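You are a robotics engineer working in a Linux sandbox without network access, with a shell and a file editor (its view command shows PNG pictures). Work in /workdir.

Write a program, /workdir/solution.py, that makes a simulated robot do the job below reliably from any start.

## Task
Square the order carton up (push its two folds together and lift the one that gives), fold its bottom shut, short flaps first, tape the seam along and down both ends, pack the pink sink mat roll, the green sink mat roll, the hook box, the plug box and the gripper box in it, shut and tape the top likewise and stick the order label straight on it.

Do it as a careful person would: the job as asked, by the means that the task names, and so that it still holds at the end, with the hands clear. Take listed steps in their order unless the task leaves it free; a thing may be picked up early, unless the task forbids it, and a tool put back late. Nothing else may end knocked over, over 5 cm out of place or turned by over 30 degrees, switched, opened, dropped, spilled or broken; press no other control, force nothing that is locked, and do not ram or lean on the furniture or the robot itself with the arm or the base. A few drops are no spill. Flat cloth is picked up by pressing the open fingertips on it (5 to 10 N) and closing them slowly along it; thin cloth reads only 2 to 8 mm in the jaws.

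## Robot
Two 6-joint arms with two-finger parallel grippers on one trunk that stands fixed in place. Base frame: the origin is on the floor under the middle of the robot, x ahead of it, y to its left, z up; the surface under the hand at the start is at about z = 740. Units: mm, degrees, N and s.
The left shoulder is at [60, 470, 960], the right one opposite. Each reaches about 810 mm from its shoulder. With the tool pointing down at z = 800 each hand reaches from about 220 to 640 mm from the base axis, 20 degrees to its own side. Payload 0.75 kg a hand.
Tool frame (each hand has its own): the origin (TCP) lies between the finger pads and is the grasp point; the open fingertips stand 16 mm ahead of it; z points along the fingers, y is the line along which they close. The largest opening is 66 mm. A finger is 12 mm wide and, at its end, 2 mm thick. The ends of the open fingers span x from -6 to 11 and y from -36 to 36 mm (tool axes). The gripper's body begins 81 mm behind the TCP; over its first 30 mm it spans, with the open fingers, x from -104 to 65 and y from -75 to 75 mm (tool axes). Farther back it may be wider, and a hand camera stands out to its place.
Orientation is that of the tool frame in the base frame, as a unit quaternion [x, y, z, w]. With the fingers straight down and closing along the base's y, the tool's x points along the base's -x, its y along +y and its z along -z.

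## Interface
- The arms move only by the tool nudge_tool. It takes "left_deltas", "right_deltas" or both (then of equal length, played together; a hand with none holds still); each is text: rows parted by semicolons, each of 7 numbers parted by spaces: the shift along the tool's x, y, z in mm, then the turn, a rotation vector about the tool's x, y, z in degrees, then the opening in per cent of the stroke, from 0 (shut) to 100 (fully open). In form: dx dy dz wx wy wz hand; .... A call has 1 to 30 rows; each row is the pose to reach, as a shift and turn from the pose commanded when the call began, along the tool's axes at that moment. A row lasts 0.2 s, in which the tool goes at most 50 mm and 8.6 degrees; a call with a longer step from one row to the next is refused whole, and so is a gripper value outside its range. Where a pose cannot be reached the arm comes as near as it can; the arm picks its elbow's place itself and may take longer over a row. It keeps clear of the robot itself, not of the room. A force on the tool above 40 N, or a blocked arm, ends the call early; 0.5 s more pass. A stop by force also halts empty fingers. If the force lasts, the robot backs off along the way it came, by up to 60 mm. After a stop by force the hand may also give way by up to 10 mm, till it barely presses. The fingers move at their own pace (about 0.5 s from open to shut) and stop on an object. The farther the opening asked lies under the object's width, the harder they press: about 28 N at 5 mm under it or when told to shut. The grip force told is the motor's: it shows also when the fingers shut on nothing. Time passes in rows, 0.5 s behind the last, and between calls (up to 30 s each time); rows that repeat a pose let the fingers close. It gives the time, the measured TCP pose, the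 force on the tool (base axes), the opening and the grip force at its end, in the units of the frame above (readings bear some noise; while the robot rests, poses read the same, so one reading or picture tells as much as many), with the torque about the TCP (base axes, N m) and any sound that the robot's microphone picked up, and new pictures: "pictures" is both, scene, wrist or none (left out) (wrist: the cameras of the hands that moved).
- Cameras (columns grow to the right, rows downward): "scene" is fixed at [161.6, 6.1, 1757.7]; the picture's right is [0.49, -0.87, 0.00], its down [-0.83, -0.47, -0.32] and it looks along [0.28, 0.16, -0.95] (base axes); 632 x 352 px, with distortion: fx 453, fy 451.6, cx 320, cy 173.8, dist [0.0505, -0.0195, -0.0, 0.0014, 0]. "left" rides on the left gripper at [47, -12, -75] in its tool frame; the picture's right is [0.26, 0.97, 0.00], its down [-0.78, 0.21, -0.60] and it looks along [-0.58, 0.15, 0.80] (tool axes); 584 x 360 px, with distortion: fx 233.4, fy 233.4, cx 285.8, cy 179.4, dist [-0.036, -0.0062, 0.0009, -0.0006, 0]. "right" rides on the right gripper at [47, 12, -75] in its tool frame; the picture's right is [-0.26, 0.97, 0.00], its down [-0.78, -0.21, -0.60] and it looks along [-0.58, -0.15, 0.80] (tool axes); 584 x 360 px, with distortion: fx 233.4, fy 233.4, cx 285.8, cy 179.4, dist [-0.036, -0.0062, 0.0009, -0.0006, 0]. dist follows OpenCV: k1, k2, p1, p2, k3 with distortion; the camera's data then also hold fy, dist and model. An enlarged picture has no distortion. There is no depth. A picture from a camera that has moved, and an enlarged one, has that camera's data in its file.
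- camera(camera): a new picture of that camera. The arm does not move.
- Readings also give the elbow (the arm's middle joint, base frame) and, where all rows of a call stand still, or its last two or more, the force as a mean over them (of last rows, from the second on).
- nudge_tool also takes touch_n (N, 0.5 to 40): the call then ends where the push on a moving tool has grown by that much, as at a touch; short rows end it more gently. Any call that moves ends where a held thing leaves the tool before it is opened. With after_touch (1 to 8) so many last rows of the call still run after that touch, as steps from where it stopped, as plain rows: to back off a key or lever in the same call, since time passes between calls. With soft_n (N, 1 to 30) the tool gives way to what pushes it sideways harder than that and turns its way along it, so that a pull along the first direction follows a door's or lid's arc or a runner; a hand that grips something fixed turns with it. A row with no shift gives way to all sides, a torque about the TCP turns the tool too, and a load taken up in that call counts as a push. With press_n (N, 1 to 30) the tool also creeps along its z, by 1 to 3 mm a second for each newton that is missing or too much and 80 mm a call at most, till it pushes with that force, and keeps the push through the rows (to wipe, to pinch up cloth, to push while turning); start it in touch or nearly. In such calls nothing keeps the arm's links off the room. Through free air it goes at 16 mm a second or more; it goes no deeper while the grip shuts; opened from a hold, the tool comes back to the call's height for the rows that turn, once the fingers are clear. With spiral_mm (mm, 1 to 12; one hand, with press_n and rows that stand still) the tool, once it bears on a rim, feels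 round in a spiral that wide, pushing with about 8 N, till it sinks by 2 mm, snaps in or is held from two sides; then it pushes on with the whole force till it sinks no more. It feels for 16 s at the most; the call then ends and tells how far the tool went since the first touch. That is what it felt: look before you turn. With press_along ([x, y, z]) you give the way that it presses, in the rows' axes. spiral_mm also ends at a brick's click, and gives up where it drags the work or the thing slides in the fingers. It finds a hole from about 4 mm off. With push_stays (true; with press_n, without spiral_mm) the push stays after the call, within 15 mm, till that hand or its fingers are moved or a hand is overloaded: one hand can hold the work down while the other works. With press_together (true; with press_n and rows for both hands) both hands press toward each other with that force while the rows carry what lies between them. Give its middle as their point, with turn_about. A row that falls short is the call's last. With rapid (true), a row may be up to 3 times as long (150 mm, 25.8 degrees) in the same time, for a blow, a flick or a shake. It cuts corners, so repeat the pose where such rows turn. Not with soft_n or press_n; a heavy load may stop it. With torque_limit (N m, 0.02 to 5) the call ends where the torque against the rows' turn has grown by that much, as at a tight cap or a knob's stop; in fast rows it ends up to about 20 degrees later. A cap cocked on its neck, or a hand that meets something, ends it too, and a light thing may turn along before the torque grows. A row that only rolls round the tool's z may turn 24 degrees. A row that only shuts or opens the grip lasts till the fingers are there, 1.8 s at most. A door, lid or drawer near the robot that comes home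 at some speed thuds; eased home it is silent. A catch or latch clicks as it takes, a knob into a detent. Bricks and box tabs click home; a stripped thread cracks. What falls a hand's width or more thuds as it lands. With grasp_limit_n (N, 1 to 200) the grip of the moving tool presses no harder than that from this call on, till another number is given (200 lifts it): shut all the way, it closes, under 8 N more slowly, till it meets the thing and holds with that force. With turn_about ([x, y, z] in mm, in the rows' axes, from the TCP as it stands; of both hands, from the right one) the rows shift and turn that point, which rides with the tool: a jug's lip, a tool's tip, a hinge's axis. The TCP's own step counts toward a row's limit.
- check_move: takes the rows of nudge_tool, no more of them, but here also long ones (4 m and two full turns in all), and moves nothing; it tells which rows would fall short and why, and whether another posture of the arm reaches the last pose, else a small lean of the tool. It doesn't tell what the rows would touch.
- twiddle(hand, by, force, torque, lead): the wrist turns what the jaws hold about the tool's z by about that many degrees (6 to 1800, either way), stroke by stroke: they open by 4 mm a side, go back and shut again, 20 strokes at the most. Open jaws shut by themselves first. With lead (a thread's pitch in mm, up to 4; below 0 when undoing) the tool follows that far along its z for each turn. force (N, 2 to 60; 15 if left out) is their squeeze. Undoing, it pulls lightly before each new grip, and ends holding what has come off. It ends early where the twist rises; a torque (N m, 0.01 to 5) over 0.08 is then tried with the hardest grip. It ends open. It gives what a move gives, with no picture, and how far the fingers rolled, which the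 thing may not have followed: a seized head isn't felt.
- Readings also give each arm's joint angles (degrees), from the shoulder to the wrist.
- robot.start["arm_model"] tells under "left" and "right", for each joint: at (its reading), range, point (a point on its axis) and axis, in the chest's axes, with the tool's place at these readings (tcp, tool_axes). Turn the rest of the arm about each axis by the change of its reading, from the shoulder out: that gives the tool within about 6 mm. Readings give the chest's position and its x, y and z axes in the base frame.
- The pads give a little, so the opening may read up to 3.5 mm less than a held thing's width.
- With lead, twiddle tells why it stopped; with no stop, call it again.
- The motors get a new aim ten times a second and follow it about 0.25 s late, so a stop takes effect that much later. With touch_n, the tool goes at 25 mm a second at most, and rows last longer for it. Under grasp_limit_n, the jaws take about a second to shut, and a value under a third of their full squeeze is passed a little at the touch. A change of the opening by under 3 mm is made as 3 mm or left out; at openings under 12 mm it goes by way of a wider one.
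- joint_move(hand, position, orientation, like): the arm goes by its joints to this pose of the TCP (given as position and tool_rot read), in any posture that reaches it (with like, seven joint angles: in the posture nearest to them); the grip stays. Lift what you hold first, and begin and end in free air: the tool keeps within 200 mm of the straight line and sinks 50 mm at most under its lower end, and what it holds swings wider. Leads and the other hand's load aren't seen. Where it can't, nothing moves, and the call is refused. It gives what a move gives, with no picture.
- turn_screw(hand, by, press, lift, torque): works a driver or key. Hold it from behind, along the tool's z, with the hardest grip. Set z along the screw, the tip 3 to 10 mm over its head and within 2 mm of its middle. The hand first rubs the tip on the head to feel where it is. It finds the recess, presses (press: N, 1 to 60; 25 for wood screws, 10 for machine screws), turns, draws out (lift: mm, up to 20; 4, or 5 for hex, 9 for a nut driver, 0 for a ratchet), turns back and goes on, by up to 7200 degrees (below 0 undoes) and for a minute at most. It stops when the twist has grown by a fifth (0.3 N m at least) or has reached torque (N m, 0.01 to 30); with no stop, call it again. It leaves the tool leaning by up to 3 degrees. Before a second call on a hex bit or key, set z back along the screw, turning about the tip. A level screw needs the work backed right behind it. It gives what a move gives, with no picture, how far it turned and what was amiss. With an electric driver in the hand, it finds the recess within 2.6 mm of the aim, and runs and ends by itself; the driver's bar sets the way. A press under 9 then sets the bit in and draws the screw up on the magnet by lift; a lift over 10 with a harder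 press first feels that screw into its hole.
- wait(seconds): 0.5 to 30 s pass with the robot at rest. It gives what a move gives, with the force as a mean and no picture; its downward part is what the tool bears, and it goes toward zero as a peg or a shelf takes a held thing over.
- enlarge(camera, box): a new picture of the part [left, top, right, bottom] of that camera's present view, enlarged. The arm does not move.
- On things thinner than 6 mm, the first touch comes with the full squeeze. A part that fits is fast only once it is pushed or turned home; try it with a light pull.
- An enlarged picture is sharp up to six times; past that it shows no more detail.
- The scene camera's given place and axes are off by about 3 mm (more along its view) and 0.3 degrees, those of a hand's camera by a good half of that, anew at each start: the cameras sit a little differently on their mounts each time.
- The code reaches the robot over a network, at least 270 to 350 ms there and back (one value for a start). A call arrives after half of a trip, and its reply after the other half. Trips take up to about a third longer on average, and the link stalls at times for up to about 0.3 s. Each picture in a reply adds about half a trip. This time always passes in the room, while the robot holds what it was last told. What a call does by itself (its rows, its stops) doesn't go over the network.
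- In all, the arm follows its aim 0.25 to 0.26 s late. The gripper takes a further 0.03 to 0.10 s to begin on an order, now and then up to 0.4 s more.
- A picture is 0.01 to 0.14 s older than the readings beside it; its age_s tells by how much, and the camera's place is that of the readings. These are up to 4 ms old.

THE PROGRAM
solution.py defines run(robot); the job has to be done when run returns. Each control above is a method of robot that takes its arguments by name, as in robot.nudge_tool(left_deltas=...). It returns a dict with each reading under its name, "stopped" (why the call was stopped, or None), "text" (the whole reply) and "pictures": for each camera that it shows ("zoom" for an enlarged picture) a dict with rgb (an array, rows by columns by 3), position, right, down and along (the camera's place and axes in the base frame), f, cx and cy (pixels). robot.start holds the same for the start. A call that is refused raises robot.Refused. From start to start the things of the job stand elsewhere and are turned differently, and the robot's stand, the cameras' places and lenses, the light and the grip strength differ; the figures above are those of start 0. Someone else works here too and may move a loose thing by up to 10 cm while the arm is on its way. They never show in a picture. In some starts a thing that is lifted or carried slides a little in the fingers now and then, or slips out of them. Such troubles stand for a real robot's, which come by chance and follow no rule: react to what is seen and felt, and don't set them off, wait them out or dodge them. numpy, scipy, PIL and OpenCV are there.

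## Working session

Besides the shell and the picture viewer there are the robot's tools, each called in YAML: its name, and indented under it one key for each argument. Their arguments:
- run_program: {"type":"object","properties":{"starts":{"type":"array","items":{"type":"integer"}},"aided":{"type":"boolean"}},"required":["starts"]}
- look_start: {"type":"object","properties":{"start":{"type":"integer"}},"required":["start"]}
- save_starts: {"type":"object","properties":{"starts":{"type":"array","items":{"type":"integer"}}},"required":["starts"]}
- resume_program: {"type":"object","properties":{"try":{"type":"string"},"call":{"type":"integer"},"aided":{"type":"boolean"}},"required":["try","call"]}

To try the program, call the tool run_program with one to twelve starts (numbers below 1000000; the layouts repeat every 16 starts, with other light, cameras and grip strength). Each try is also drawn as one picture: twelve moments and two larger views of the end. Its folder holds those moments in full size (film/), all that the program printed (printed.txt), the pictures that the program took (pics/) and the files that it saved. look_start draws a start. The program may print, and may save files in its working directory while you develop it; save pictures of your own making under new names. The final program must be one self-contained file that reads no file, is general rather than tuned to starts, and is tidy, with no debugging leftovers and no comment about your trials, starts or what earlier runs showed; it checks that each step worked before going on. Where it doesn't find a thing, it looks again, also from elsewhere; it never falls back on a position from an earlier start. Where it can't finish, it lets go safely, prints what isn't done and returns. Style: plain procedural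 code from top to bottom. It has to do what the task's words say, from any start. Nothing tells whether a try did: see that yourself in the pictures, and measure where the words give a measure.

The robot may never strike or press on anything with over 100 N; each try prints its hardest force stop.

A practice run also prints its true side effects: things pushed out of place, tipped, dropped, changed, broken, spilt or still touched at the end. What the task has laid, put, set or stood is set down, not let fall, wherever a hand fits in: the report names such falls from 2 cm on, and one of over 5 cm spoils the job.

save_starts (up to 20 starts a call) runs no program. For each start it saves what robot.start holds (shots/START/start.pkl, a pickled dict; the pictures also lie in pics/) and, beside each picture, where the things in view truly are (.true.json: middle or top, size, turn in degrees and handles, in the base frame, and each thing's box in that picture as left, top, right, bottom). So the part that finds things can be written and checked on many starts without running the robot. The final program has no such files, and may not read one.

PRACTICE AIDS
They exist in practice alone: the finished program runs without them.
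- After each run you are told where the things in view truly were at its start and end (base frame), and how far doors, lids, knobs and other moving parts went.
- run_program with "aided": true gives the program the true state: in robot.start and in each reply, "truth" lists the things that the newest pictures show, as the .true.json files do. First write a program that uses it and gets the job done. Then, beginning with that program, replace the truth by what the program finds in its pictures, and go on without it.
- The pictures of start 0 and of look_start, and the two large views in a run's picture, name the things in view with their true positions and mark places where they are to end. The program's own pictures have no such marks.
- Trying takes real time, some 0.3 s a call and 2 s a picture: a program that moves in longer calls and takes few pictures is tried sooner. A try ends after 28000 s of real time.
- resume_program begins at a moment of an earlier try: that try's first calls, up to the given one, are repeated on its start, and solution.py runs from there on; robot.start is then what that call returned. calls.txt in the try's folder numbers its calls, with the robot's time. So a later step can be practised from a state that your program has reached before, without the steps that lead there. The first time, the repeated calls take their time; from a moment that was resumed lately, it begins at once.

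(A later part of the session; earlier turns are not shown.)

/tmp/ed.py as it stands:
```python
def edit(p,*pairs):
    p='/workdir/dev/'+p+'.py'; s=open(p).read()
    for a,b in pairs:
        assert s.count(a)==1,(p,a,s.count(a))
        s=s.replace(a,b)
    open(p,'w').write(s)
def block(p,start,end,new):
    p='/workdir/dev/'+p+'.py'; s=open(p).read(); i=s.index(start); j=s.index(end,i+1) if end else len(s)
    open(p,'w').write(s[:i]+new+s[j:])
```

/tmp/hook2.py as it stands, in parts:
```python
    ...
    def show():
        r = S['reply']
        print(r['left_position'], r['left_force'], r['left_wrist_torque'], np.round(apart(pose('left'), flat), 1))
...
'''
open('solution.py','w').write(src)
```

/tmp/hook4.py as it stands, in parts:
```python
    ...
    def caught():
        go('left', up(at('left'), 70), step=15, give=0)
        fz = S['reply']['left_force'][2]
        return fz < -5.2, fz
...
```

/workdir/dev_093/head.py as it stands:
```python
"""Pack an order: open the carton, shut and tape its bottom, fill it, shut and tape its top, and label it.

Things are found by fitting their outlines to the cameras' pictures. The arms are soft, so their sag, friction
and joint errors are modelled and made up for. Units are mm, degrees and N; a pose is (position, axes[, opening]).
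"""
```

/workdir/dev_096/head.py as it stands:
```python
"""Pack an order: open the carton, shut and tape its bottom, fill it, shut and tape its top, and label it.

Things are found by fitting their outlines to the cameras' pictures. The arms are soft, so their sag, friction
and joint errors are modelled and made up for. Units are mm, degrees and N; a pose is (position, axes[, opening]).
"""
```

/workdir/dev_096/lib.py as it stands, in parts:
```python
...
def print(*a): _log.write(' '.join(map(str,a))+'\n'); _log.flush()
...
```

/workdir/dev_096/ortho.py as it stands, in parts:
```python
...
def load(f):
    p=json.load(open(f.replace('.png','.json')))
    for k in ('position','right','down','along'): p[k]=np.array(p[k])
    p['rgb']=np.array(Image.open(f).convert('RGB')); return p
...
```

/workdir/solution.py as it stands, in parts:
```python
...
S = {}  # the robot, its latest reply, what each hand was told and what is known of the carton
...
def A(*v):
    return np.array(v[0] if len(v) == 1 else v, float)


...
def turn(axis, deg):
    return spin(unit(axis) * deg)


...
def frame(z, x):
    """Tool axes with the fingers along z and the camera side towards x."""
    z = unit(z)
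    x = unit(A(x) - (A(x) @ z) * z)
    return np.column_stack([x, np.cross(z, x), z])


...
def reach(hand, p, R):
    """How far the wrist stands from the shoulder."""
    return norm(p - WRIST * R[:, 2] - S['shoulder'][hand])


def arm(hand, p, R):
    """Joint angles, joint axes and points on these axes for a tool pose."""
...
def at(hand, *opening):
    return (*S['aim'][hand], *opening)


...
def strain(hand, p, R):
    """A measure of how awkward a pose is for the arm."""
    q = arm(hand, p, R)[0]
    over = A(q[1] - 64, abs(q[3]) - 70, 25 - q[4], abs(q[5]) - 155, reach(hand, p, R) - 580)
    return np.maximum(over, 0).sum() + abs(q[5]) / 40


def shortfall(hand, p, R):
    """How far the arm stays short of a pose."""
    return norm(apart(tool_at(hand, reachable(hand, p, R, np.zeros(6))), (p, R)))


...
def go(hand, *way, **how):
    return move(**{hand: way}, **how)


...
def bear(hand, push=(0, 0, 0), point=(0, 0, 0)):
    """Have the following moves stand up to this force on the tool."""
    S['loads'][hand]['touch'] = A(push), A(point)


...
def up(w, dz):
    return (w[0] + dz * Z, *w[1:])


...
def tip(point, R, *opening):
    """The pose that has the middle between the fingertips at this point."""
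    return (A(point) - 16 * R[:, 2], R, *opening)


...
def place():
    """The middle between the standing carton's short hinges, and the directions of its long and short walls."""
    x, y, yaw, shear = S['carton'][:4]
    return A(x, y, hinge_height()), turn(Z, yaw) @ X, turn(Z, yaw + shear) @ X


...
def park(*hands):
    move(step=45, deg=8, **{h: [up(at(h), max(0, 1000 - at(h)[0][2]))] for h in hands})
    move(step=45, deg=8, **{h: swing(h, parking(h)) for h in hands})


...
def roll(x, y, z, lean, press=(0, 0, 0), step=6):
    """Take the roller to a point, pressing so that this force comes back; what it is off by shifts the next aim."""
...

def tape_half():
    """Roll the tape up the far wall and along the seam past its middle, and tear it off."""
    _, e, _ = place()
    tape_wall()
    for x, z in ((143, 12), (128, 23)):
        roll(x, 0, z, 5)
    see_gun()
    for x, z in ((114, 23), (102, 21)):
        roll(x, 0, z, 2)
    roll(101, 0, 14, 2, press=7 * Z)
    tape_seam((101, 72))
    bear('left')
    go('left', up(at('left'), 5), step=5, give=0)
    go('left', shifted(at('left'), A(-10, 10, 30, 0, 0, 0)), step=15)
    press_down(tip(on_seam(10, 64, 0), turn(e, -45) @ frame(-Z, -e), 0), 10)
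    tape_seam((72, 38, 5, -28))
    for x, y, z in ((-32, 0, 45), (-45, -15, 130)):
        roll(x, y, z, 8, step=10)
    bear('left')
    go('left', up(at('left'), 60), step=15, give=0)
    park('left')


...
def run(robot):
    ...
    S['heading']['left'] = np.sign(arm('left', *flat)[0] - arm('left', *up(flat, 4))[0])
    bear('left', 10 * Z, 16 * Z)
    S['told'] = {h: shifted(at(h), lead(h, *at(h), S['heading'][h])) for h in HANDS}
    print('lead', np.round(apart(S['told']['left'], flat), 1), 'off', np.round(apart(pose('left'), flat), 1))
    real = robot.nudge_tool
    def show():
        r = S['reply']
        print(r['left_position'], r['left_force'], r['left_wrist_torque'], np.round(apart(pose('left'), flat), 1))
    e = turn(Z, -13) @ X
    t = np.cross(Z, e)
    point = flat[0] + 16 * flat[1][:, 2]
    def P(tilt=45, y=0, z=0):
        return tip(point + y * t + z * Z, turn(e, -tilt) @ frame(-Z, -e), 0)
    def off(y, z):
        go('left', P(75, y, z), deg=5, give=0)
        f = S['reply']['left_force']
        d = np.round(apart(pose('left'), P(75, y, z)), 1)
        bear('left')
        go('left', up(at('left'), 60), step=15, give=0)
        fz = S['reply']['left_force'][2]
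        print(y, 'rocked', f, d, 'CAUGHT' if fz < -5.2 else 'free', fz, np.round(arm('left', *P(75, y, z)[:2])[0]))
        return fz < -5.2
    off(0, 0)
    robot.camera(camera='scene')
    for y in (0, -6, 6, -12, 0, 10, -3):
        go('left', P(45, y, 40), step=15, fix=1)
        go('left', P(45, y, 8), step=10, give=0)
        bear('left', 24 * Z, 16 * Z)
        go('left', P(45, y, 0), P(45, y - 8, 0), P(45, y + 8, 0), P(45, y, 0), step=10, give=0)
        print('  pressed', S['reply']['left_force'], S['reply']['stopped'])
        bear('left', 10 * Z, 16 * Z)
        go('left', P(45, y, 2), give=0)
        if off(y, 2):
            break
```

resume_program:
  try: "096_start113"
  call: 952

```text
start 113: the program ran to its end; ended at 1752 s after 10 calls; force stops 0; side effects: order carton front top is still touched; order gun is still touched; picture: runs/106_start113/film.png
truly, at the start (base frame, mm): order carton middle [396.0, 90.0, 742.0], turned -93.0 degrees; sink mat roll middle [464.0, 300.0, 760.0], turned -169.0 degrees; order carton inside top [351.0, 92.0, 828.0], turned -93.0 degrees; sink mat roll middle [427.0, 418.0, 760.0], turned 2.0 degrees; hook box middle [350.0, -241.0, 757.0], turned -23.0 degrees; plug box middle [447.0, -239.0, 757.0], turned -1.0 degrees; gripper box middle [533.0, -232.0, 755.0], turned 5.0 degrees; order label middle [646.0, 315.0, 815.0], turned -77.0 degrees; order carton back wall middle [388.0, -80.0, 752.0], turned to 178.0 degrees (shut 90.0, open 0.0); order carton back bottom flap middle [294.0, -76.0, 752.0], turned to 0.0 degrees (shut 90.0, open 0.0); order carton back top flap middle [482.0, -84.0, 752.0], turned to 0.0 degrees (shut 90.0, open 0.0); order carton left wall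 middle [397.0, 125.0, 749.0], turned to 2.0 degrees (shut 90.0, open 0.0); order carton front bottom flap middle [302.0, 94.0, 742.0], turned to 0.0 degrees (shut 90.0, open 0.0); order carton left bottom flap middle [308.0, 129.0, 749.0], turned to 0.0 degrees (shut 90.0, open 0.0); order carton left top flap middle [487.0, 121.0, 749.0], turned to 0.0 degrees (shut 90.0, open 0.0); order carton front top flap middle [490.0, 86.0, 742.0], turned to 0.0 degrees (shut 90.0, open 0.0)
truly, at the end (base frame, mm): order carton middle [432.0, 70.0, 846.0], turned -11.0 degrees; order carton inside top [414.0, -22.0, 818.0], turned -11.0 degrees; order label middle [646.0, 315.0, 815.0], turned -77.0 degrees; order carton front top flap middle [426.0, 37.0, 904.0], turned to 90.2 degrees (shut 90.0, open 0.0); red tape gun middle [402.0, -25.0, 1127.0], turned -17.0 degrees; order carton right top flap middle [495.0, -21.0, 907.0], turned to 89.9 degrees (shut 90.0, open 0.0); order carton left top flap middle [341.0, 9.0, 909.0], turned to 89.9 degrees (shut 90.0, open 0.0); order carton back top flap middle [411.0, -48.0, 919.0], turned to 90.2 degrees (shut 90.0, open 0.0); order carton left wall middle [296.0, 8.0, 863.0], turned to 89.6 degrees (shut 90.0, open 0.0); order carton back wall middle [401.0, -99.0, 877.0], turned to 90.4 degrees (shut 90.0, open 0.0); leaflet middle [715.0, -6.0, 873.0], turned -90.0 degrees; label feeder middle [671.0, 321.0, 777.0], turned -77.0 degrees
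truly, parts that move: order carton back wall turns from 90 (shut) to 0 (open) degrees: 178 at the start, 90.4 to 178 on the way, 90.4 at the end; order carton back bottom flap turns from 90 (shut) to 0 (open) degrees: 0 at the start, 0 to 0 on the way, 0 at the end; order carton back top flap turns from 90 (shut) to 0 (open) degrees: 0 at the start, 0 to 90.2 on the way, 90.2 at the end; order carton left wall turns from 90 (shut) to 0 (open) degrees: 2 at the start, 2 to 89.6 on the way, 89.6 at the end; order carton front bottom flap turns from 90 (shut) to 0 (open) degrees: 0 at the start, 0 to 0 on the way, 0 at the end; order carton left bottom flap turns from 90 (shut) to 0 (open) degrees: 0 at the start, 0 to 0 on the way, 0 at the end; order carton left top flap turns from 90 (shut) to 0 (open) degrees: 0 at the start, 0 to 90 on the way, 89.9 at the end; order carton front top flap turns from 90 (shut) to 0 (open) degrees: 0 at the start, 0 to 90.3 on the way, 90.2 at the end
lead [ -3.6   4.6 -11.1   1.2   0.4  -0.1] off [ 0.   0.   0.   1.9  0.7 -1.9]
0 rocked [-6.5, 8.8, 21.3] [ 5.4  2.4  2.4  3.  -0.3 -1.7] CAUGHT -9.3 [-28.  60.  77. -90.  69.  45.]
  pressed [-6.6, 8.2, 21.6] None
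0 rocked [-6.4, 7.4, 11.9] [3.6 9.6 0.3 1.7 0.2 1.4] CAUGHT -8.8 [-28.  60.  77. -90.  69.  45.]
```

```bash
cd /workdir && cat > /tmp/hook6.py <<'E'
import sys, subprocess
subprocess.run(['python3','/tmp/hook2.py','pass'])
src=open('solution.py').read()
src=src[:src.index('    pass\n    show()')]
src+='''    e = turn(Z, -13) @ X
    t = np.cross(Z, e)
    point = flat[0] + 16 * flat[1][:, 2]
    def P(y=0, z=0, pitch=0, x=0):
        return tip(point + x * e + y * t + z * Z, turn(t, pitch) @ turn(e, -45) @ frame(-Z, -e), 0)
    def off(y, z):
        %s
        f = S['reply']['left_force']
        bear('left')
        go('left', up(at('left'), 60), step=15, give=0)
        fz = S['reply']['left_force'][2]
        print(y, 'rocked', f, 'CAUGHT' if fz < -5.2 else 'free', fz, np.round(arm('left', *at('left'))[0]))
        return fz < -5.2
    if off(0, 0):
        return
    for y, F, rock in ((0, 24, 1), (-6, 26, 1), (6, 22, 1), (-12, 28, 1), (0, 10, 1), (3, 14, 1), (8, 24, 1), (-3, 18, 1), (0, 26, 1), (0, 24, 0)):
        go('left', P(y, 40), step=15, fix=1)
        go('left', P(y, 8), step=10, give=0)
        bear('left', F * Z, 16 * Z)
        go('left', P(y), P(y, x=8), P(y - 10), P(y), step=10, give=0)
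        print('  pressed', S['reply']['left_force'], S['reply']['stopped'])
        bear('left', 10 * Z, 16 * Z)
        go('left', P(y, 2), give=0)
        if not rock:
            bear('left')
            go('left', up(at('left'), 60), step=15, give=0)
            print('control, no rocking', S['reply']['left_force'])
        elif off(y, 2):
            break
''' % sys.argv[1]
open('solution.py','w').write(src)
E
python3 /tmp/hook6.py "bear('left'); go('left', P(y, z, -25), deg=5, give=0)" && python3 -c "import ast;ast.parse(open('solution.py').read())"
```

```text
(no output)
```

resume_program:
  try: "096_start113"
  call: 952

```text
start 113: the program ran to its end; ended at 1842 s after 66 calls; force stops 1, the hardest at 40 N; side effects: order carton front top is still touched; order gun is still touched; picture: runs/107_start113/film.png
truly, at the start (base frame, mm): order carton middle [396.0, 90.0, 742.0], turned -93.0 degrees; sink mat roll middle [464.0, 300.0, 760.0], turned -169.0 degrees; order carton inside top [351.0, 92.0, 828.0], turned -93.0 degrees; sink mat roll middle [427.0, 418.0, 760.0], turned 2.0 degrees; hook box middle [350.0, -241.0, 757.0], turned -23.0 degrees; plug box middle [447.0, -239.0, 757.0], turned -1.0 degrees; gripper box middle [533.0, -232.0, 755.0], turned 5.0 degrees; order label middle [646.0, 315.0, 815.0], turned -77.0 degrees; order carton back wall middle [388.0, -80.0, 752.0], turned to 178.0 degrees (shut 90.0, open 0.0); order carton back bottom flap middle [294.0, -76.0, 752.0], turned to 0.0 degrees (shut 90.0, open 0.0); order carton back top flap middle [482.0, -84.0, 752.0], turned to 0.0 degrees (shut 90.0, open 0.0); order carton left wall middle [397.0, 125.0, 749.0], turned to 2.0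 degrees (shut 90.0, open 0.0); order carton front bottom flap middle [302.0, 94.0, 742.0], turned to 0.0 degrees (shut 90.0, open 0.0); order carton left bottom flap middle [308.0, 129.0, 749.0], turned to 0.0 degrees (shut 90.0, open 0.0); order carton left top flap middle [487.0, 121.0, 749.0], turned to 0.0 degrees (shut 90.0, open 0.0); order carton front top flap middle [490.0, 86.0, 742.0], turned to 0.0 degrees (shut 90.0, open 0.0)
truly, at the end (base frame, mm): order carton middle [448.0, 86.0, 849.0], turned -16.0 degrees; order label middle [646.0, 315.0, 815.0], turned -77.0 degrees; order carton front top flap middle [433.0, 31.0, 883.0], turned to 90.2 degrees (shut 90.0, open 0.0); red tape gun middle [399.0, -24.0, 1127.0], turned -14.0 degrees; order carton left top flap middle [346.0, 15.0, 870.0], turned to 89.9 degrees (shut 90.0, open 0.0); order carton right top flap middle [497.0, -29.0, 863.0], turned to 89.9 degrees (shut 90.0, open 0.0); order carton back top flap middle [410.0, -48.0, 856.0], turned to 90.1 degrees (shut 90.0, open 0.0); order carton left wall middle [307.0, 41.0, 827.0], turned to 89.6 degrees (shut 90.0, open 0.0); leaflet middle [715.0, -6.0, 873.0], turned -90.0 degrees; label feeder middle [671.0, 321.0, 777.0], turned -77.0 degrees
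truly, parts that move: order carton back wall turns from 90 (shut) to 0 (open) degrees: 178 at the start, 178 to 178 on the way, 178 at the end; order carton back bottom flap turns from 90 (shut) to 0 (open) degrees: 0 at the start, 0 to 0 on the way, 0 at the end; order carton back top flap turns from 90 (shut) to 0 (open) degrees: 0 at the start, 0 to 90.2 on the way, 90.1 at the end; order carton left wall turns from 90 (shut) to 0 (open) degrees: 2 at the start, 2 to 89.6 on the way, 89.6 at the end; order carton front bottom flap turns from 90 (shut) to 0 (open) degrees: 0 at the start, 0 to 0 on the way, 0 at the end; order carton left bottom flap turns from 90 (shut) to 0 (open) degrees: 0 at the start, 0 to 0 on the way, 0 at the end; order carton left top flap turns from 90 (shut) to 0 (open) degrees: 0 at the start, 0 to 90 on the way, 89.9 at the end; order carton front top flap turns from 90 (shut) to 0 (open) degrees: 0 at the start, 0 to 90.3 on the way, 90.2 at the end
lead [ -3.6   4.6 -11.1   1.2   0.4  -0.1] off [ 0.   0.   0.   1.9  0.7 -1.9]
0 rocked [1.7, -0.2, 4.8] free -3.7 [-37.  36.  89. -68.  34.  39.]
  pressed [6.8, -5.5, 18.7] None
0 rocked [4.6, -3.8, -1.2] free -3.4 [-37.  36.  88. -68.  34.  38.]
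  pressed [6.9, -7.2, 24.3] None
-6 rocked [3.2, -3.4, 0.8] free -3.6 [-38.  36.  88. -68.  34.  37.]
  pressed [7.1, -6.3, 19.6] None
6 rocked [3.2, -3.2, 0.3] free -3.1 [-36.  36.  89. -68.  35.  39.]
  pressed [-1.1, -0.4, -0.3] None
-12 rocked [5.1, -3.3, -2.7] free -3.3 [-38.  37.  87. -67.  34.  36.]
  pressed [4.9, -4.8, 7.9] None
0 rocked [4.2, -3.6, -0.1] free -3.0 [-37.  36.  88. -68.  34.  38.]
  pressed [7.0, -7.0, 11.3] None
3 rocked [4.7, -3.3, 1.8] free -3.9 [-37.  36.  89. -68.  35.  39.]
  pressed [6.7, -3.9, 22.0] None
8 rocked [2.4, -2.2, 2.0] free -3.8 [-36.  35.  89. -68.  35.  39.]
  pressed [7.2, -6.1, 13.8] None
-3 rocked [4.0, -3.8, 0.7] free -3.3 [-37.  36.  88. -68.  34.  38.]
  pressed [7.9, -5.3, 25.3] None
0 rocked [4.6, -3.5, 0.7] free -3.3 [-37.  36.  88. -68.  34.  38.]
  pressed [6.5, -4.8, 22.0] None
control, no rocking [0.4, -0.2, -8.4]
```

```bash
cd /workdir && python3 - <<'E'
exec(open('/tmp/ed.py').read())
edit('tape',("""def tape_half():
    \"\"\"Roll the tape up the far wall and along the seam past its middle, and tear it off.\"\"\"
""","""def rock_off():
    \"\"\"Rock the left hand's fingertips along the seam before lifting them, as their edge may bite into the board.\"\"\"
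    p, R = at('left')
    rocked = tip(p + 16 * R[:, 2], turn(place()[2], -25) @ R)
    bear('left')
    go('left', rocked, deg=5, give=0)
    go('left', up(rocked, 60), step=15, give=0)


def tape_half():
    \"\"\"Roll the tape up the far wall and along the seam past its middle, and tear it off.\"\"\"
"""),("""        roll(x, y, z, 8, step=10)
    bear('left')
    go('left', up(at('left'), 60), step=15, give=0)
    park('left')
""","""        roll(x, y, z, 8, step=10)
    rock_off()
    park('left')
"""))
E
python3 mk.py && diff final_096.py solution.py; python3 - <<'E'
import importlib.util, numpy as np
exec(open('/workdir/solution.py').read())
S['shoulder']={'left':A(60,470,960),'right':A(60,-470,960)}
for top in (845,929):
  for cx in (385,430):
    for yaw in (-20,-13,0,8):
        e=turn(Z,yaw)@X; t=np.cross(Z,e); pt=A(cx,-12,top)+10*e+64*t
        w=tip(pt,turn(t,-25)@turn(e,-45)@frame(-Z,-e))
        print(top,cx,yaw,np.round(arm('left',*w)[0]),np.round(arm('left',*up(w,60))[0][3:]),np.round(arm('left',*up(w,1000-w[0][2]))[0][3:]),round(shortfall('left',*up(w,1000-w[0][2])),1))
E
python3 - <<'E'
import glob, json, numpy as np, re
fs=sorted(glob.glob('/workdir/runs/096_start108/pics/*_right.json'),key=lambda f:int(re.findall(r'(\d+)_right',f)[0]))
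for f in fs:
    c=json.load(open(f))
    if c['position'][0]>540 and c['position'][2]<1030: print(f.split('/')[-1],c['position'],c['along'])
E
```

```text
undefined set()
unused top ['run'] []
1938 lines; 0 long
1531a1532,1540
> def rock_off():
>     """Rock the left hand's fingertips along the seam before lifting them, as their edge may bite into the board."""
>     p, R = at('left')
>     rocked = tip(p + 16 * R[:, 2], turn(place()[2], -25) @ R)
>     bear('left')
>     go('left', rocked, deg=5, give=0)
>     go('left', up(rocked, 60), step=15, give=0)
> 
> 
1550,1551c1559
<     bear('left')
<     go('left', up(at('left'), 60), step=15, give=0)
---
>     rock_off()
845 385 -20 [-37.  43.  88. -75.  38.  53.] [-65.  41.  40.] [-53.  48.  23.] 0.0
845 385 -13 [-39.  40.  94. -84.  31.  56.] [-69.  33.  39.] [-52.  40.  18.] 0.0
845 385 0 [ -44.   36.  102. -109.   18.   69.] [-78.  18.  36.] [-44.  25.  -0.] 0.0
845 385 8 [ -49.   34.  106. -140.   12.   91.] [-85.   8.  35.] [-27.  18. -24.] 0.0
845 430 -20 [-33.  49.  78. -68.  42.  47.] [-61.  45.  36.] [-51.  53.  21.] 0.0
845 430 -13 [-35.  45.  84. -75.  34.  48.] [-64.  37.  34.] [-51.  44.  17.] 0.0
845 430 0 [-40.  40.  94. -93.  20.  55.] [-70.  22.  30.] [-45.  30.   2.] 0.0
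845 430 8 [ -44.   38.   98. -115.   13.   69.] [-71.  12.  24.] [-33.  22. -16.] 0.0
929 385 -20 [-37.  34.  85. -61.  42.  35.] [-53.  48.  23.] [-53.  48.  23.] 0.0
929 385 -13 [-39.  31.  91. -64.  34.  32.] [-52.  40.  18.] [-52.  40.  18.] 0.0
929 385 0 [-44.  25.  99. -66.  19.  23.] [-44.  25.  -0.] [-44.  25.  -0.] 0.0
929 385 8 [-49.  23. 102. -58.   9.   8.] [-27.  18. -24.] [-27.  18. -24.] 0.0
929 430 -20 [-33.  40.  74. -58.  47.  31.] [-51.  53.  21.] [-51.  53.  21.] 0.0
929 430 -13 [-35.  36.  81. -60.  39.  29.] [-51.  44.  17.] [-51.  44.  17.] 0.0
929 430 0 [-40.  31.  91. -61.  23.  20.] [-45.  30.   2.] [-45.  30.   2.] 0.0
929 430 8 [-44.  28.  95. -56.  14.   8.] [-33.  22. -16.] [-33.  22. -16.] 0.0
045_right.json [548.9, -386.1, 992.3] [-0.5019, 0.7536, -0.4245]
827_right.json [599.7, -171.3, 955.0] [0.0186, 0.8121, -0.5832]
963_right.json [586.9, -199.2, 952.1] [0.1126, 0.8, -0.5892]
```

```bash
cd /workdir && python3 - <<'E'
import numpy as np
exec(open('/workdir/solution.py').read())
S['shoulder']={'left':A(60,470,960),'right':A(60,-470,960)}
for top in (845,929):
  for cx in (385,430):
    for yaw in (-20,-13,0,8):
        e=turn(Z,yaw)@X; t=np.cross(Z,e); pt=A(cx,-12,top)+10*e+64*t
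        w0=tip(pt,turn(e,-45)@frame(-Z,-e))
        w=tip(pt,turn(t,25)@w0[1])
        print(top,cx,yaw,np.round(arm('left',*w0)[0]),round(reach('left',*w0)),np.round(arm('left',*w)[0]),round(reach('left',*w)),round(reach('left',*up(w,1000-w[0][2]))))
E
python3 - <<'E'
from PIL import Image, ImageDraw
import glob, json, numpy as np, re
S=[101,107,108,109,110,111,112,114,115,116,117]
rows=[]
for s in S:
    fs=sorted(glob.glob(f'/workdir/runs/096_start{s}/pics/*_right.json'),key=lambda f:int(re.findall(r'(\d+)_right',f)[0]))
    sel=[]
    for f in fs:
        c=json.load(open(f)); p=np.array(c['position']); a=np.array(c['along'])
        if p[0]>550 and -240<p[1]<-100 and abs(a[0])<0.25 and a[1]>0.7 and -0.7<a[2]<-0.48 and p[2]<1060: sel.append(f[:-4]+'png')
    print(s,[x.split('/')[-1][:-10] for x in sel]); rows.append(sel)
n=max(map(len,rows))
W=Image.new('RGB',(234*n,144*len(S)))
for r,(s,sel) in enumerate(zip(S,rows)):
    for k,f in enumerate(sel):
        im=Image.open(f).convert('RGB').resize((234,144),Image.LANCZOS).point(lambda v:int(255*(v/255)**0.75))
        ImageDraw.Draw(im).text((4,4),f"{s} {f.split('/')[-1][:-10]}",fill=(255,255,0))
        W.paste(im,(234*k,144*r))
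W.save('/workdir/pics/m.png')
E
python3 /tmp/hook6.py "bear('left'); go('left', P(y, z, 25), deg=5, give=0)"
```

```text
845 385 -20 [-35.  51.  70. -53.  59.  14.] 498 [-33.  65.  45. -49.  84. -11.] 559 584
845 385 -13 [-35.  47.  78. -57.  51.  13.] 472 [-33.  59.  57. -52.  76. -11.] 532 557
845 385 0 [-38.  41.  90. -65.  38.  12.] 429 [-34.  50.  75. -60.  61. -10.] 480 508
845 385 8 [-41.  37.  96. -72.  29.  11.] 406 [-35.  46.  84. -66.  52. -10.] 450 480
845 430 -20 [-32.  58.  56. -50.  65.  10.] 535 [-31.  78.  19. -49.  95. -20.] 598 620
845 430 -13 [-33.  53.  66. -53.  57.   9.] 510 [-30.  68.  40. -50.  83. -16.] 570 594
845 430 0 [-35.  46.  80. -60.  42.   7.] 465 [-31.  57.  62. -56.  66. -15.] 518 544
845 430 8 [-37.  42.  87. -65.  33.   6.] 441 [-32.  51.  73. -61.  57. -14.] 488 515
929 385 -20 [-35.  44.  65. -48.  66.   4.] 511 [-33.  59.  40. -49.  92. -20.] 569 584
929 385 -13 [-35.  39.  73. -50.  59.   1.] 486 [-33.  52.  53. -51.  82. -20.] 542 557
929 385 0 [-38.  32.  86. -53.  44.  -5.] 444 [-34.  42.  72. -55.  67. -21.] 491 508
929 385 8 [-41.  28.  92. -53.  35. -11.] 423 [-35.  37.  81. -58.  58. -23.] 462 480
929 430 -20 [-32.  52.  51. -46.  73.   1.] 548 [-31.  77.   7. -51. 104. -31.] 607 620
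929 430 -13 [-33.  46.  61. -48.  64.  -1.] 523 [-30.  62.  34. -50.  90. -25.] 579 594
929 430 0 [-35.  38.  75. -50.  49.  -7.] 479 [-31.  49.  58. -53.  73. -24.] 529 544
929 430 8 [-37.  34.  82. -50.  40. -12.] 456 [-32.  43.  69. -55.  63. -26.] 499 515
101 ['298', '428', '799', '857', '864', '866', '925']
107 ['297', '428', '804', '871', '878', '880', '990']
108 ['297', '437', '756', '763', '827', '963']
109 ['307', '438', '741', '748', '810', '866', '873', '876', '936']
110 ['326', '457', '765', '767', '774', '837', '894', '901', '903', '963']
111 ['299', '430', '803', '870', '877', '879', '939']
112 ['340', '471', '772', '780', '782', '842', '899', '968']
114 ['298', '427', '727', '734', '805', '862', '869', '931', '998', '1005', '1007', '1067']
115 ['418', '565', '937', '1002', '1009', '1011', '1071']
116 ['318', '467', '786', '793', '795', '858', '932', '940', '942', '1005']
117 ['307', '439', '817', '875', '882', '884', '944']
```

View /workdir/pics/m.png

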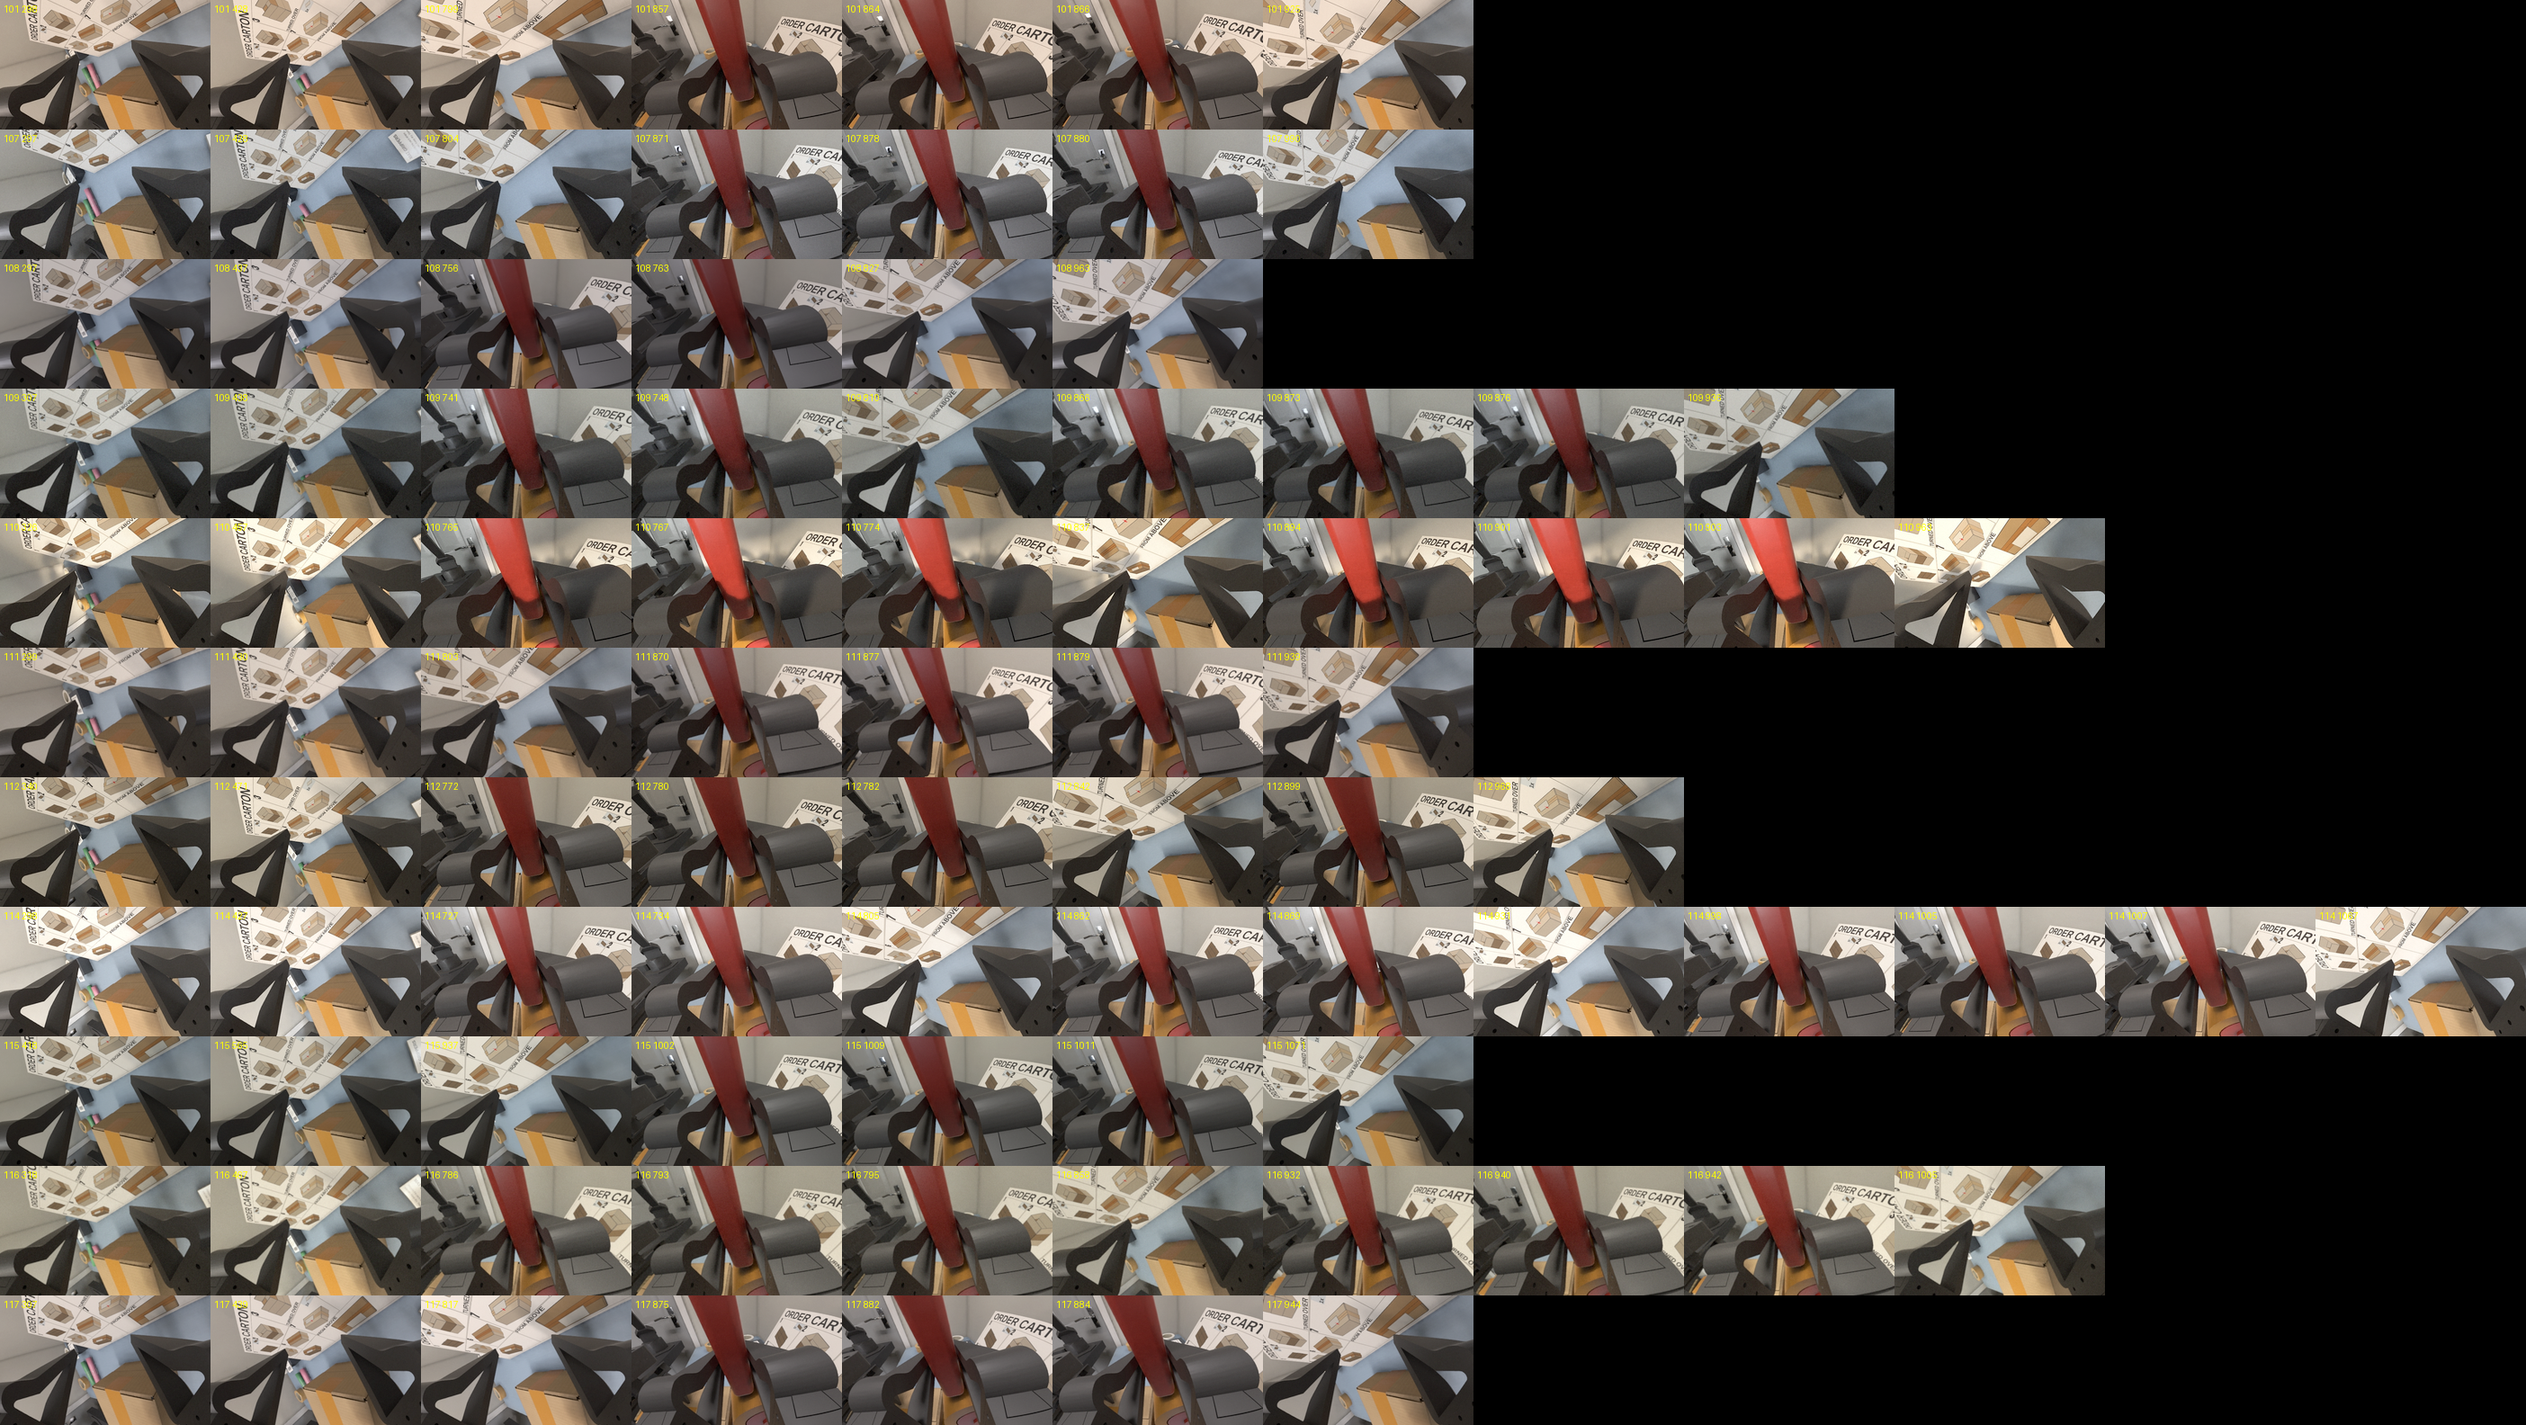

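resume_program:
  try: "096_start113"
  call: 952

```text
start 113: the program ran to its end; ended at 1839 s after 63 calls; force stops 0; side effects: order carton front top is still touched; order gun is still touched; picture: runs/108_start113/film.png
truly, at the start (base frame, mm): order carton middle [396.0, 90.0, 742.0], turned -93.0 degrees; sink mat roll middle [464.0, 300.0, 760.0], turned -169.0 degrees; order carton inside top [351.0, 92.0, 828.0], turned -93.0 degrees; sink mat roll middle [427.0, 418.0, 760.0], turned 2.0 degrees; hook box middle [350.0, -241.0, 757.0], turned -23.0 degrees; plug box middle [447.0, -239.0, 757.0], turned -1.0 degrees; gripper box middle [533.0, -232.0, 755.0], turned 5.0 degrees; order label middle [646.0, 315.0, 815.0], turned -77.0 degrees; order carton back wall middle [388.0, -80.0, 752.0], turned to 178.0 degrees (shut 90.0, open 0.0); order carton back bottom flap middle [294.0, -76.0, 752.0], turned to 0.0 degrees (shut 90.0, open 0.0); order carton back top flap middle [482.0, -84.0, 752.0], turned to 0.0 degrees (shut 90.0, open 0.0); order carton left wall middle [397.0, 125.0, 749.0], turned to 2.0 degrees (shut 90.0, open 0.0); order carton front bottom flap middle [302.0, 94.0, 742.0], turned to 0.0 degrees (shut 90.0, open 0.0); order carton left bottom flap middle [308.0, 129.0, 749.0], turned to 0.0 degrees (shut 90.0, open 0.0); order carton left top flap middle [487.0, 121.0, 749.0], turned to 0.0 degrees (shut 90.0, open 0.0); order carton front top flap middle [490.0, 86.0, 742.0], turned to 0.0 degrees (shut 90.0, open 0.0)
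truly, at the end (base frame, mm): order carton middle [444.0, 85.0, 850.0], turned -16.0 degrees; order label middle [646.0, 315.0, 815.0], turned -77.0 degrees; order carton front top flap middle [429.0, 29.0, 884.0], turned to 90.2 degrees (shut 90.0, open 0.0); red tape gun middle [401.0, -26.0, 1135.0], turned -10.0 degrees; order carton left top flap middle [342.0, 13.0, 870.0], turned to 90.0 degrees (shut 90.0, open 0.0); order carton back top flap middle [406.0, -50.0, 856.0], turned to 90.2 degrees (shut 90.0, open 0.0); order carton left wall middle [303.0, 39.0, 827.0], turned to 89.6 degrees (shut 90.0, open 0.0); leaflet middle [715.0, -6.0, 873.0], turned -90.0 degrees; label feeder middle [671.0, 321.0, 777.0], turned -77.0 degrees
truly, parts that move: order carton back wall turns from 90 (shut) to 0 (open) degrees: 178 at the start, 178 to 178 on the way, 178 at the end; order carton back bottom flap turns from 90 (shut) to 0 (open) degrees: 0 at the start, 0 to 0 on the way, 0 at the end; order carton back top flap turns from 90 (shut) to 0 (open) degrees: 0 at the start, 0 to 90.2 on the way, 90.2 at the end; order carton left wall turns from 90 (shut) to 0 (open) degrees: 2 at the start, 2 to 89.6 on the way, 89.6 at the end; order carton front bottom flap turns from 90 (shut) to 0 (open) degrees: 0 at the start, 0 to 0 on the way, 0 at the end; order carton left bottom flap turns from 90 (shut) to 0 (open) degrees: 0 at the start, 0 to 0 on the way, 0 at the end; order carton left top flap turns from 90 (shut) to 0 (open) degrees: 0 at the start, 0 to 90 on the way, 90 at the end; order carton front top flap turns from 90 (shut) to 0 (open) degrees: 0 at the start, 0 to 90.3 on the way, 90.2 at the end
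lead [ -3.6   4.6 -11.1   1.2   0.4  -0.1] off [ 0.   0.   0.   1.9  0.7 -1.9]
0 rocked [-6.6, 5.4, 3.3] free -3.4 [-32.  58.  48. -50.  83. -18.]
  pressed [4.5, -5.1, 20.0] None
0 rocked [-7.8, 3.8, 0.3] free -2.8 [-32.  58.  48. -50.  83. -18.]
  pressed [5.6, -5.2, 22.1] None
-6 rocked [-6.8, 4.1, 0.2] free -3.2 [-32.  58.  47. -51.  83. -19.]
  pressed [4.9, -5.2, 18.3] None
6 rocked [-7.8, 3.0, 1.8] free -2.8 [-31.  57.  49. -50.  83. -17.]
  pressed [4.8, -5.8, 25.7] None
-12 rocked [-6.8, 4.4, 1.9] free -3.3 [-33.  59.  47. -51.  83. -19.]
  pressed [5.9, -4.7, 6.9] None
0 rocked [-6.6, 3.9, 0.9] free -3.2 [-32.  58.  48. -50.  83. -18.]
  pressed [5.9, -5.1, 8.9] None
3 rocked [-6.8, 3.7, 2.4] free -3.0 [-31.  58.  49. -50.  83. -18.]
  pressed [7.3, -4.7, 19.3] None
8 rocked [-7.3, 4.6, 1.8] free -2.6 [-31.  57.  49. -50.  83. -17.]
  pressed [6.2, -6.8, 13.9] None
-3 rocked [-7.6, 3.5, 1.9] free -3.2 [-32.  58.  48. -51.  83. -18.]
  pressed [8.0, -6.3, 22.8] None
0 rocked [-7.0, 3.4, 1.4] free -2.1 [-32.  58.  48. -50.  83. -18.]
  pressed [5.3, -4.4, 21.6] None
control, no rocking [-0.1, 0.0, -9.2]
```

```bash
cd /workdir && python3 - <<'E'
exec(open('/tmp/ed.py').read())
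edit('tape',("""    rocked = tip(p + 16 * R[:, 2], turn(place()[2], -25) @ R)
""","""    rocked = min((tip(p + 16 * R[:, 2], turn(place()[2], angle) @ R) for angle in (25, -25)),
                 key=lambda w: strain('left', *w) + strain('left', *up(w, 100)))
"""))
E
python3 mk.py && diff final_096.py solution.py; cp solution.py final_109.py; rm -rf dev_109; cp -r dev dev_109
python3 - <<'E'
import numpy as np
exec(open('/workdir/solution.py').read())
S['shoulder']={'left':A(60,470,960),'right':A(60,-470,960)}
calls=[]
def go(h,*w,**k): calls.append(w[0])
S['loads']={'left':{}}
for top in (845,929):
  for cx in (385,410,430):
    for yaw in (-20,-13,0,8):
        e=turn(Z,yaw)@X; t=np.cross(Z,e)
        place=lambda:(None,e,t)
        S['aim']={'left':tip(A(cx,-12,top)+10*e+64*t,turn(e,-45)@frame(-Z,-e))}
        calls.clear(); rock_off(); w=calls[0]
        hi=up(w,1000-w[0][2])
        print(top,cx,yaw,np.round(arm('left',*w)[0]),round(reach('left',*hi)),round(shortfall('left',*w)),round(shortfall('left',*hi)),end=' | ')
    print()
E
```

```text
undefined set()
unused top ['run'] []
1939 lines; 0 long
1531a1532,1541
> def rock_off():
>     """Rock the left hand's fingertips along the seam before lifting them, as their edge may bite into the board."""
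>     p, R = at('left')
>     rocked = min((tip(p + 16 * R[:, 2], turn(place()[2], angle) @ R) for angle in (25, -25)),
>                  key=lambda w: strain('left', *w) + strain('left', *up(w, 100)))
>     bear('left')
>     go('left', rocked, deg=5, give=0)
>     go('left', up(rocked, 60), step=15, give=0)
> 
> 
1550,1551c1560
<     bear('left')
<     go('left', up(at('left'), 60), step=15, give=0)
---
>     rock_off()
845 385 -20 [-33.  65.  45. -49.  84. -11.] 584 0 0 | 845 385 -13 [-33.  59.  57. -52.  76. -11.] 557 0 0 | 845 385 0 [-34.  50.  75. -60.  61. -10.] 508 0 0 | 845 385 8 [-35.  46.  84. -66.  52. -10.] 480 0 0 | 
845 410 -20 [-35.  46.  83. -71.  40.  49.] 485 0 0 | 845 410 -13 [-31.  64.  48. -51.  79. -13.] 577 0 0 | 845 410 0 [-32.  54.  68. -58.  64. -13.] 528 0 0 | 845 410 8 [-33.  49.  78. -63.  55. -12.] 499 0 0 | 
845 430 -20 [-33.  49.  78. -68.  42.  47.] 500 0 0 | 845 430 -13 [-35.  45.  84. -75.  34.  48.] 478 0 0 | 845 430 0 [-31.  57.  62. -56.  66. -15.] 544 0 0 | 845 430 8 [-32.  51.  73. -61.  57. -14.] 515 0 0 | 
929 385 -20 [-37.  34.  85. -61.  42.  35.] 466 0 0 | 929 385 -13 [-39.  31.  91. -64.  34.  32.] 445 0 0 | 929 385 0 [-34.  42.  72. -55.  67. -21.] 508 0 0 | 929 385 8 [-35.  37.  81. -58.  58. -23.] 480 0 0 | 
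929 410 -20 [-35.  38.  79. -59.  45.  33.] 485 0 0 | 929 410 -13 [-37.  34.  86. -62.  37.  30.] 463 0 0 | 929 410 0 [-32.  46.  65. -54.  70. -23.] 528 0 0 | 929 410 8 [-33.  40.  75. -57.  61. -24.] 499 0 0 | 
929 430 -20 [-33.  40.  74. -58.  47.  31.] 500 0 0 | 929 430 -13 [-35.  36.  81. -60.  39.  29.] 478 0 0 | 929 430 0 [-31.  49.  58. -53.  73. -24.] 544 0 0 | 929 430 8 [-32.  43.  69. -55.  63. -26.] 515 0 0 | 
```

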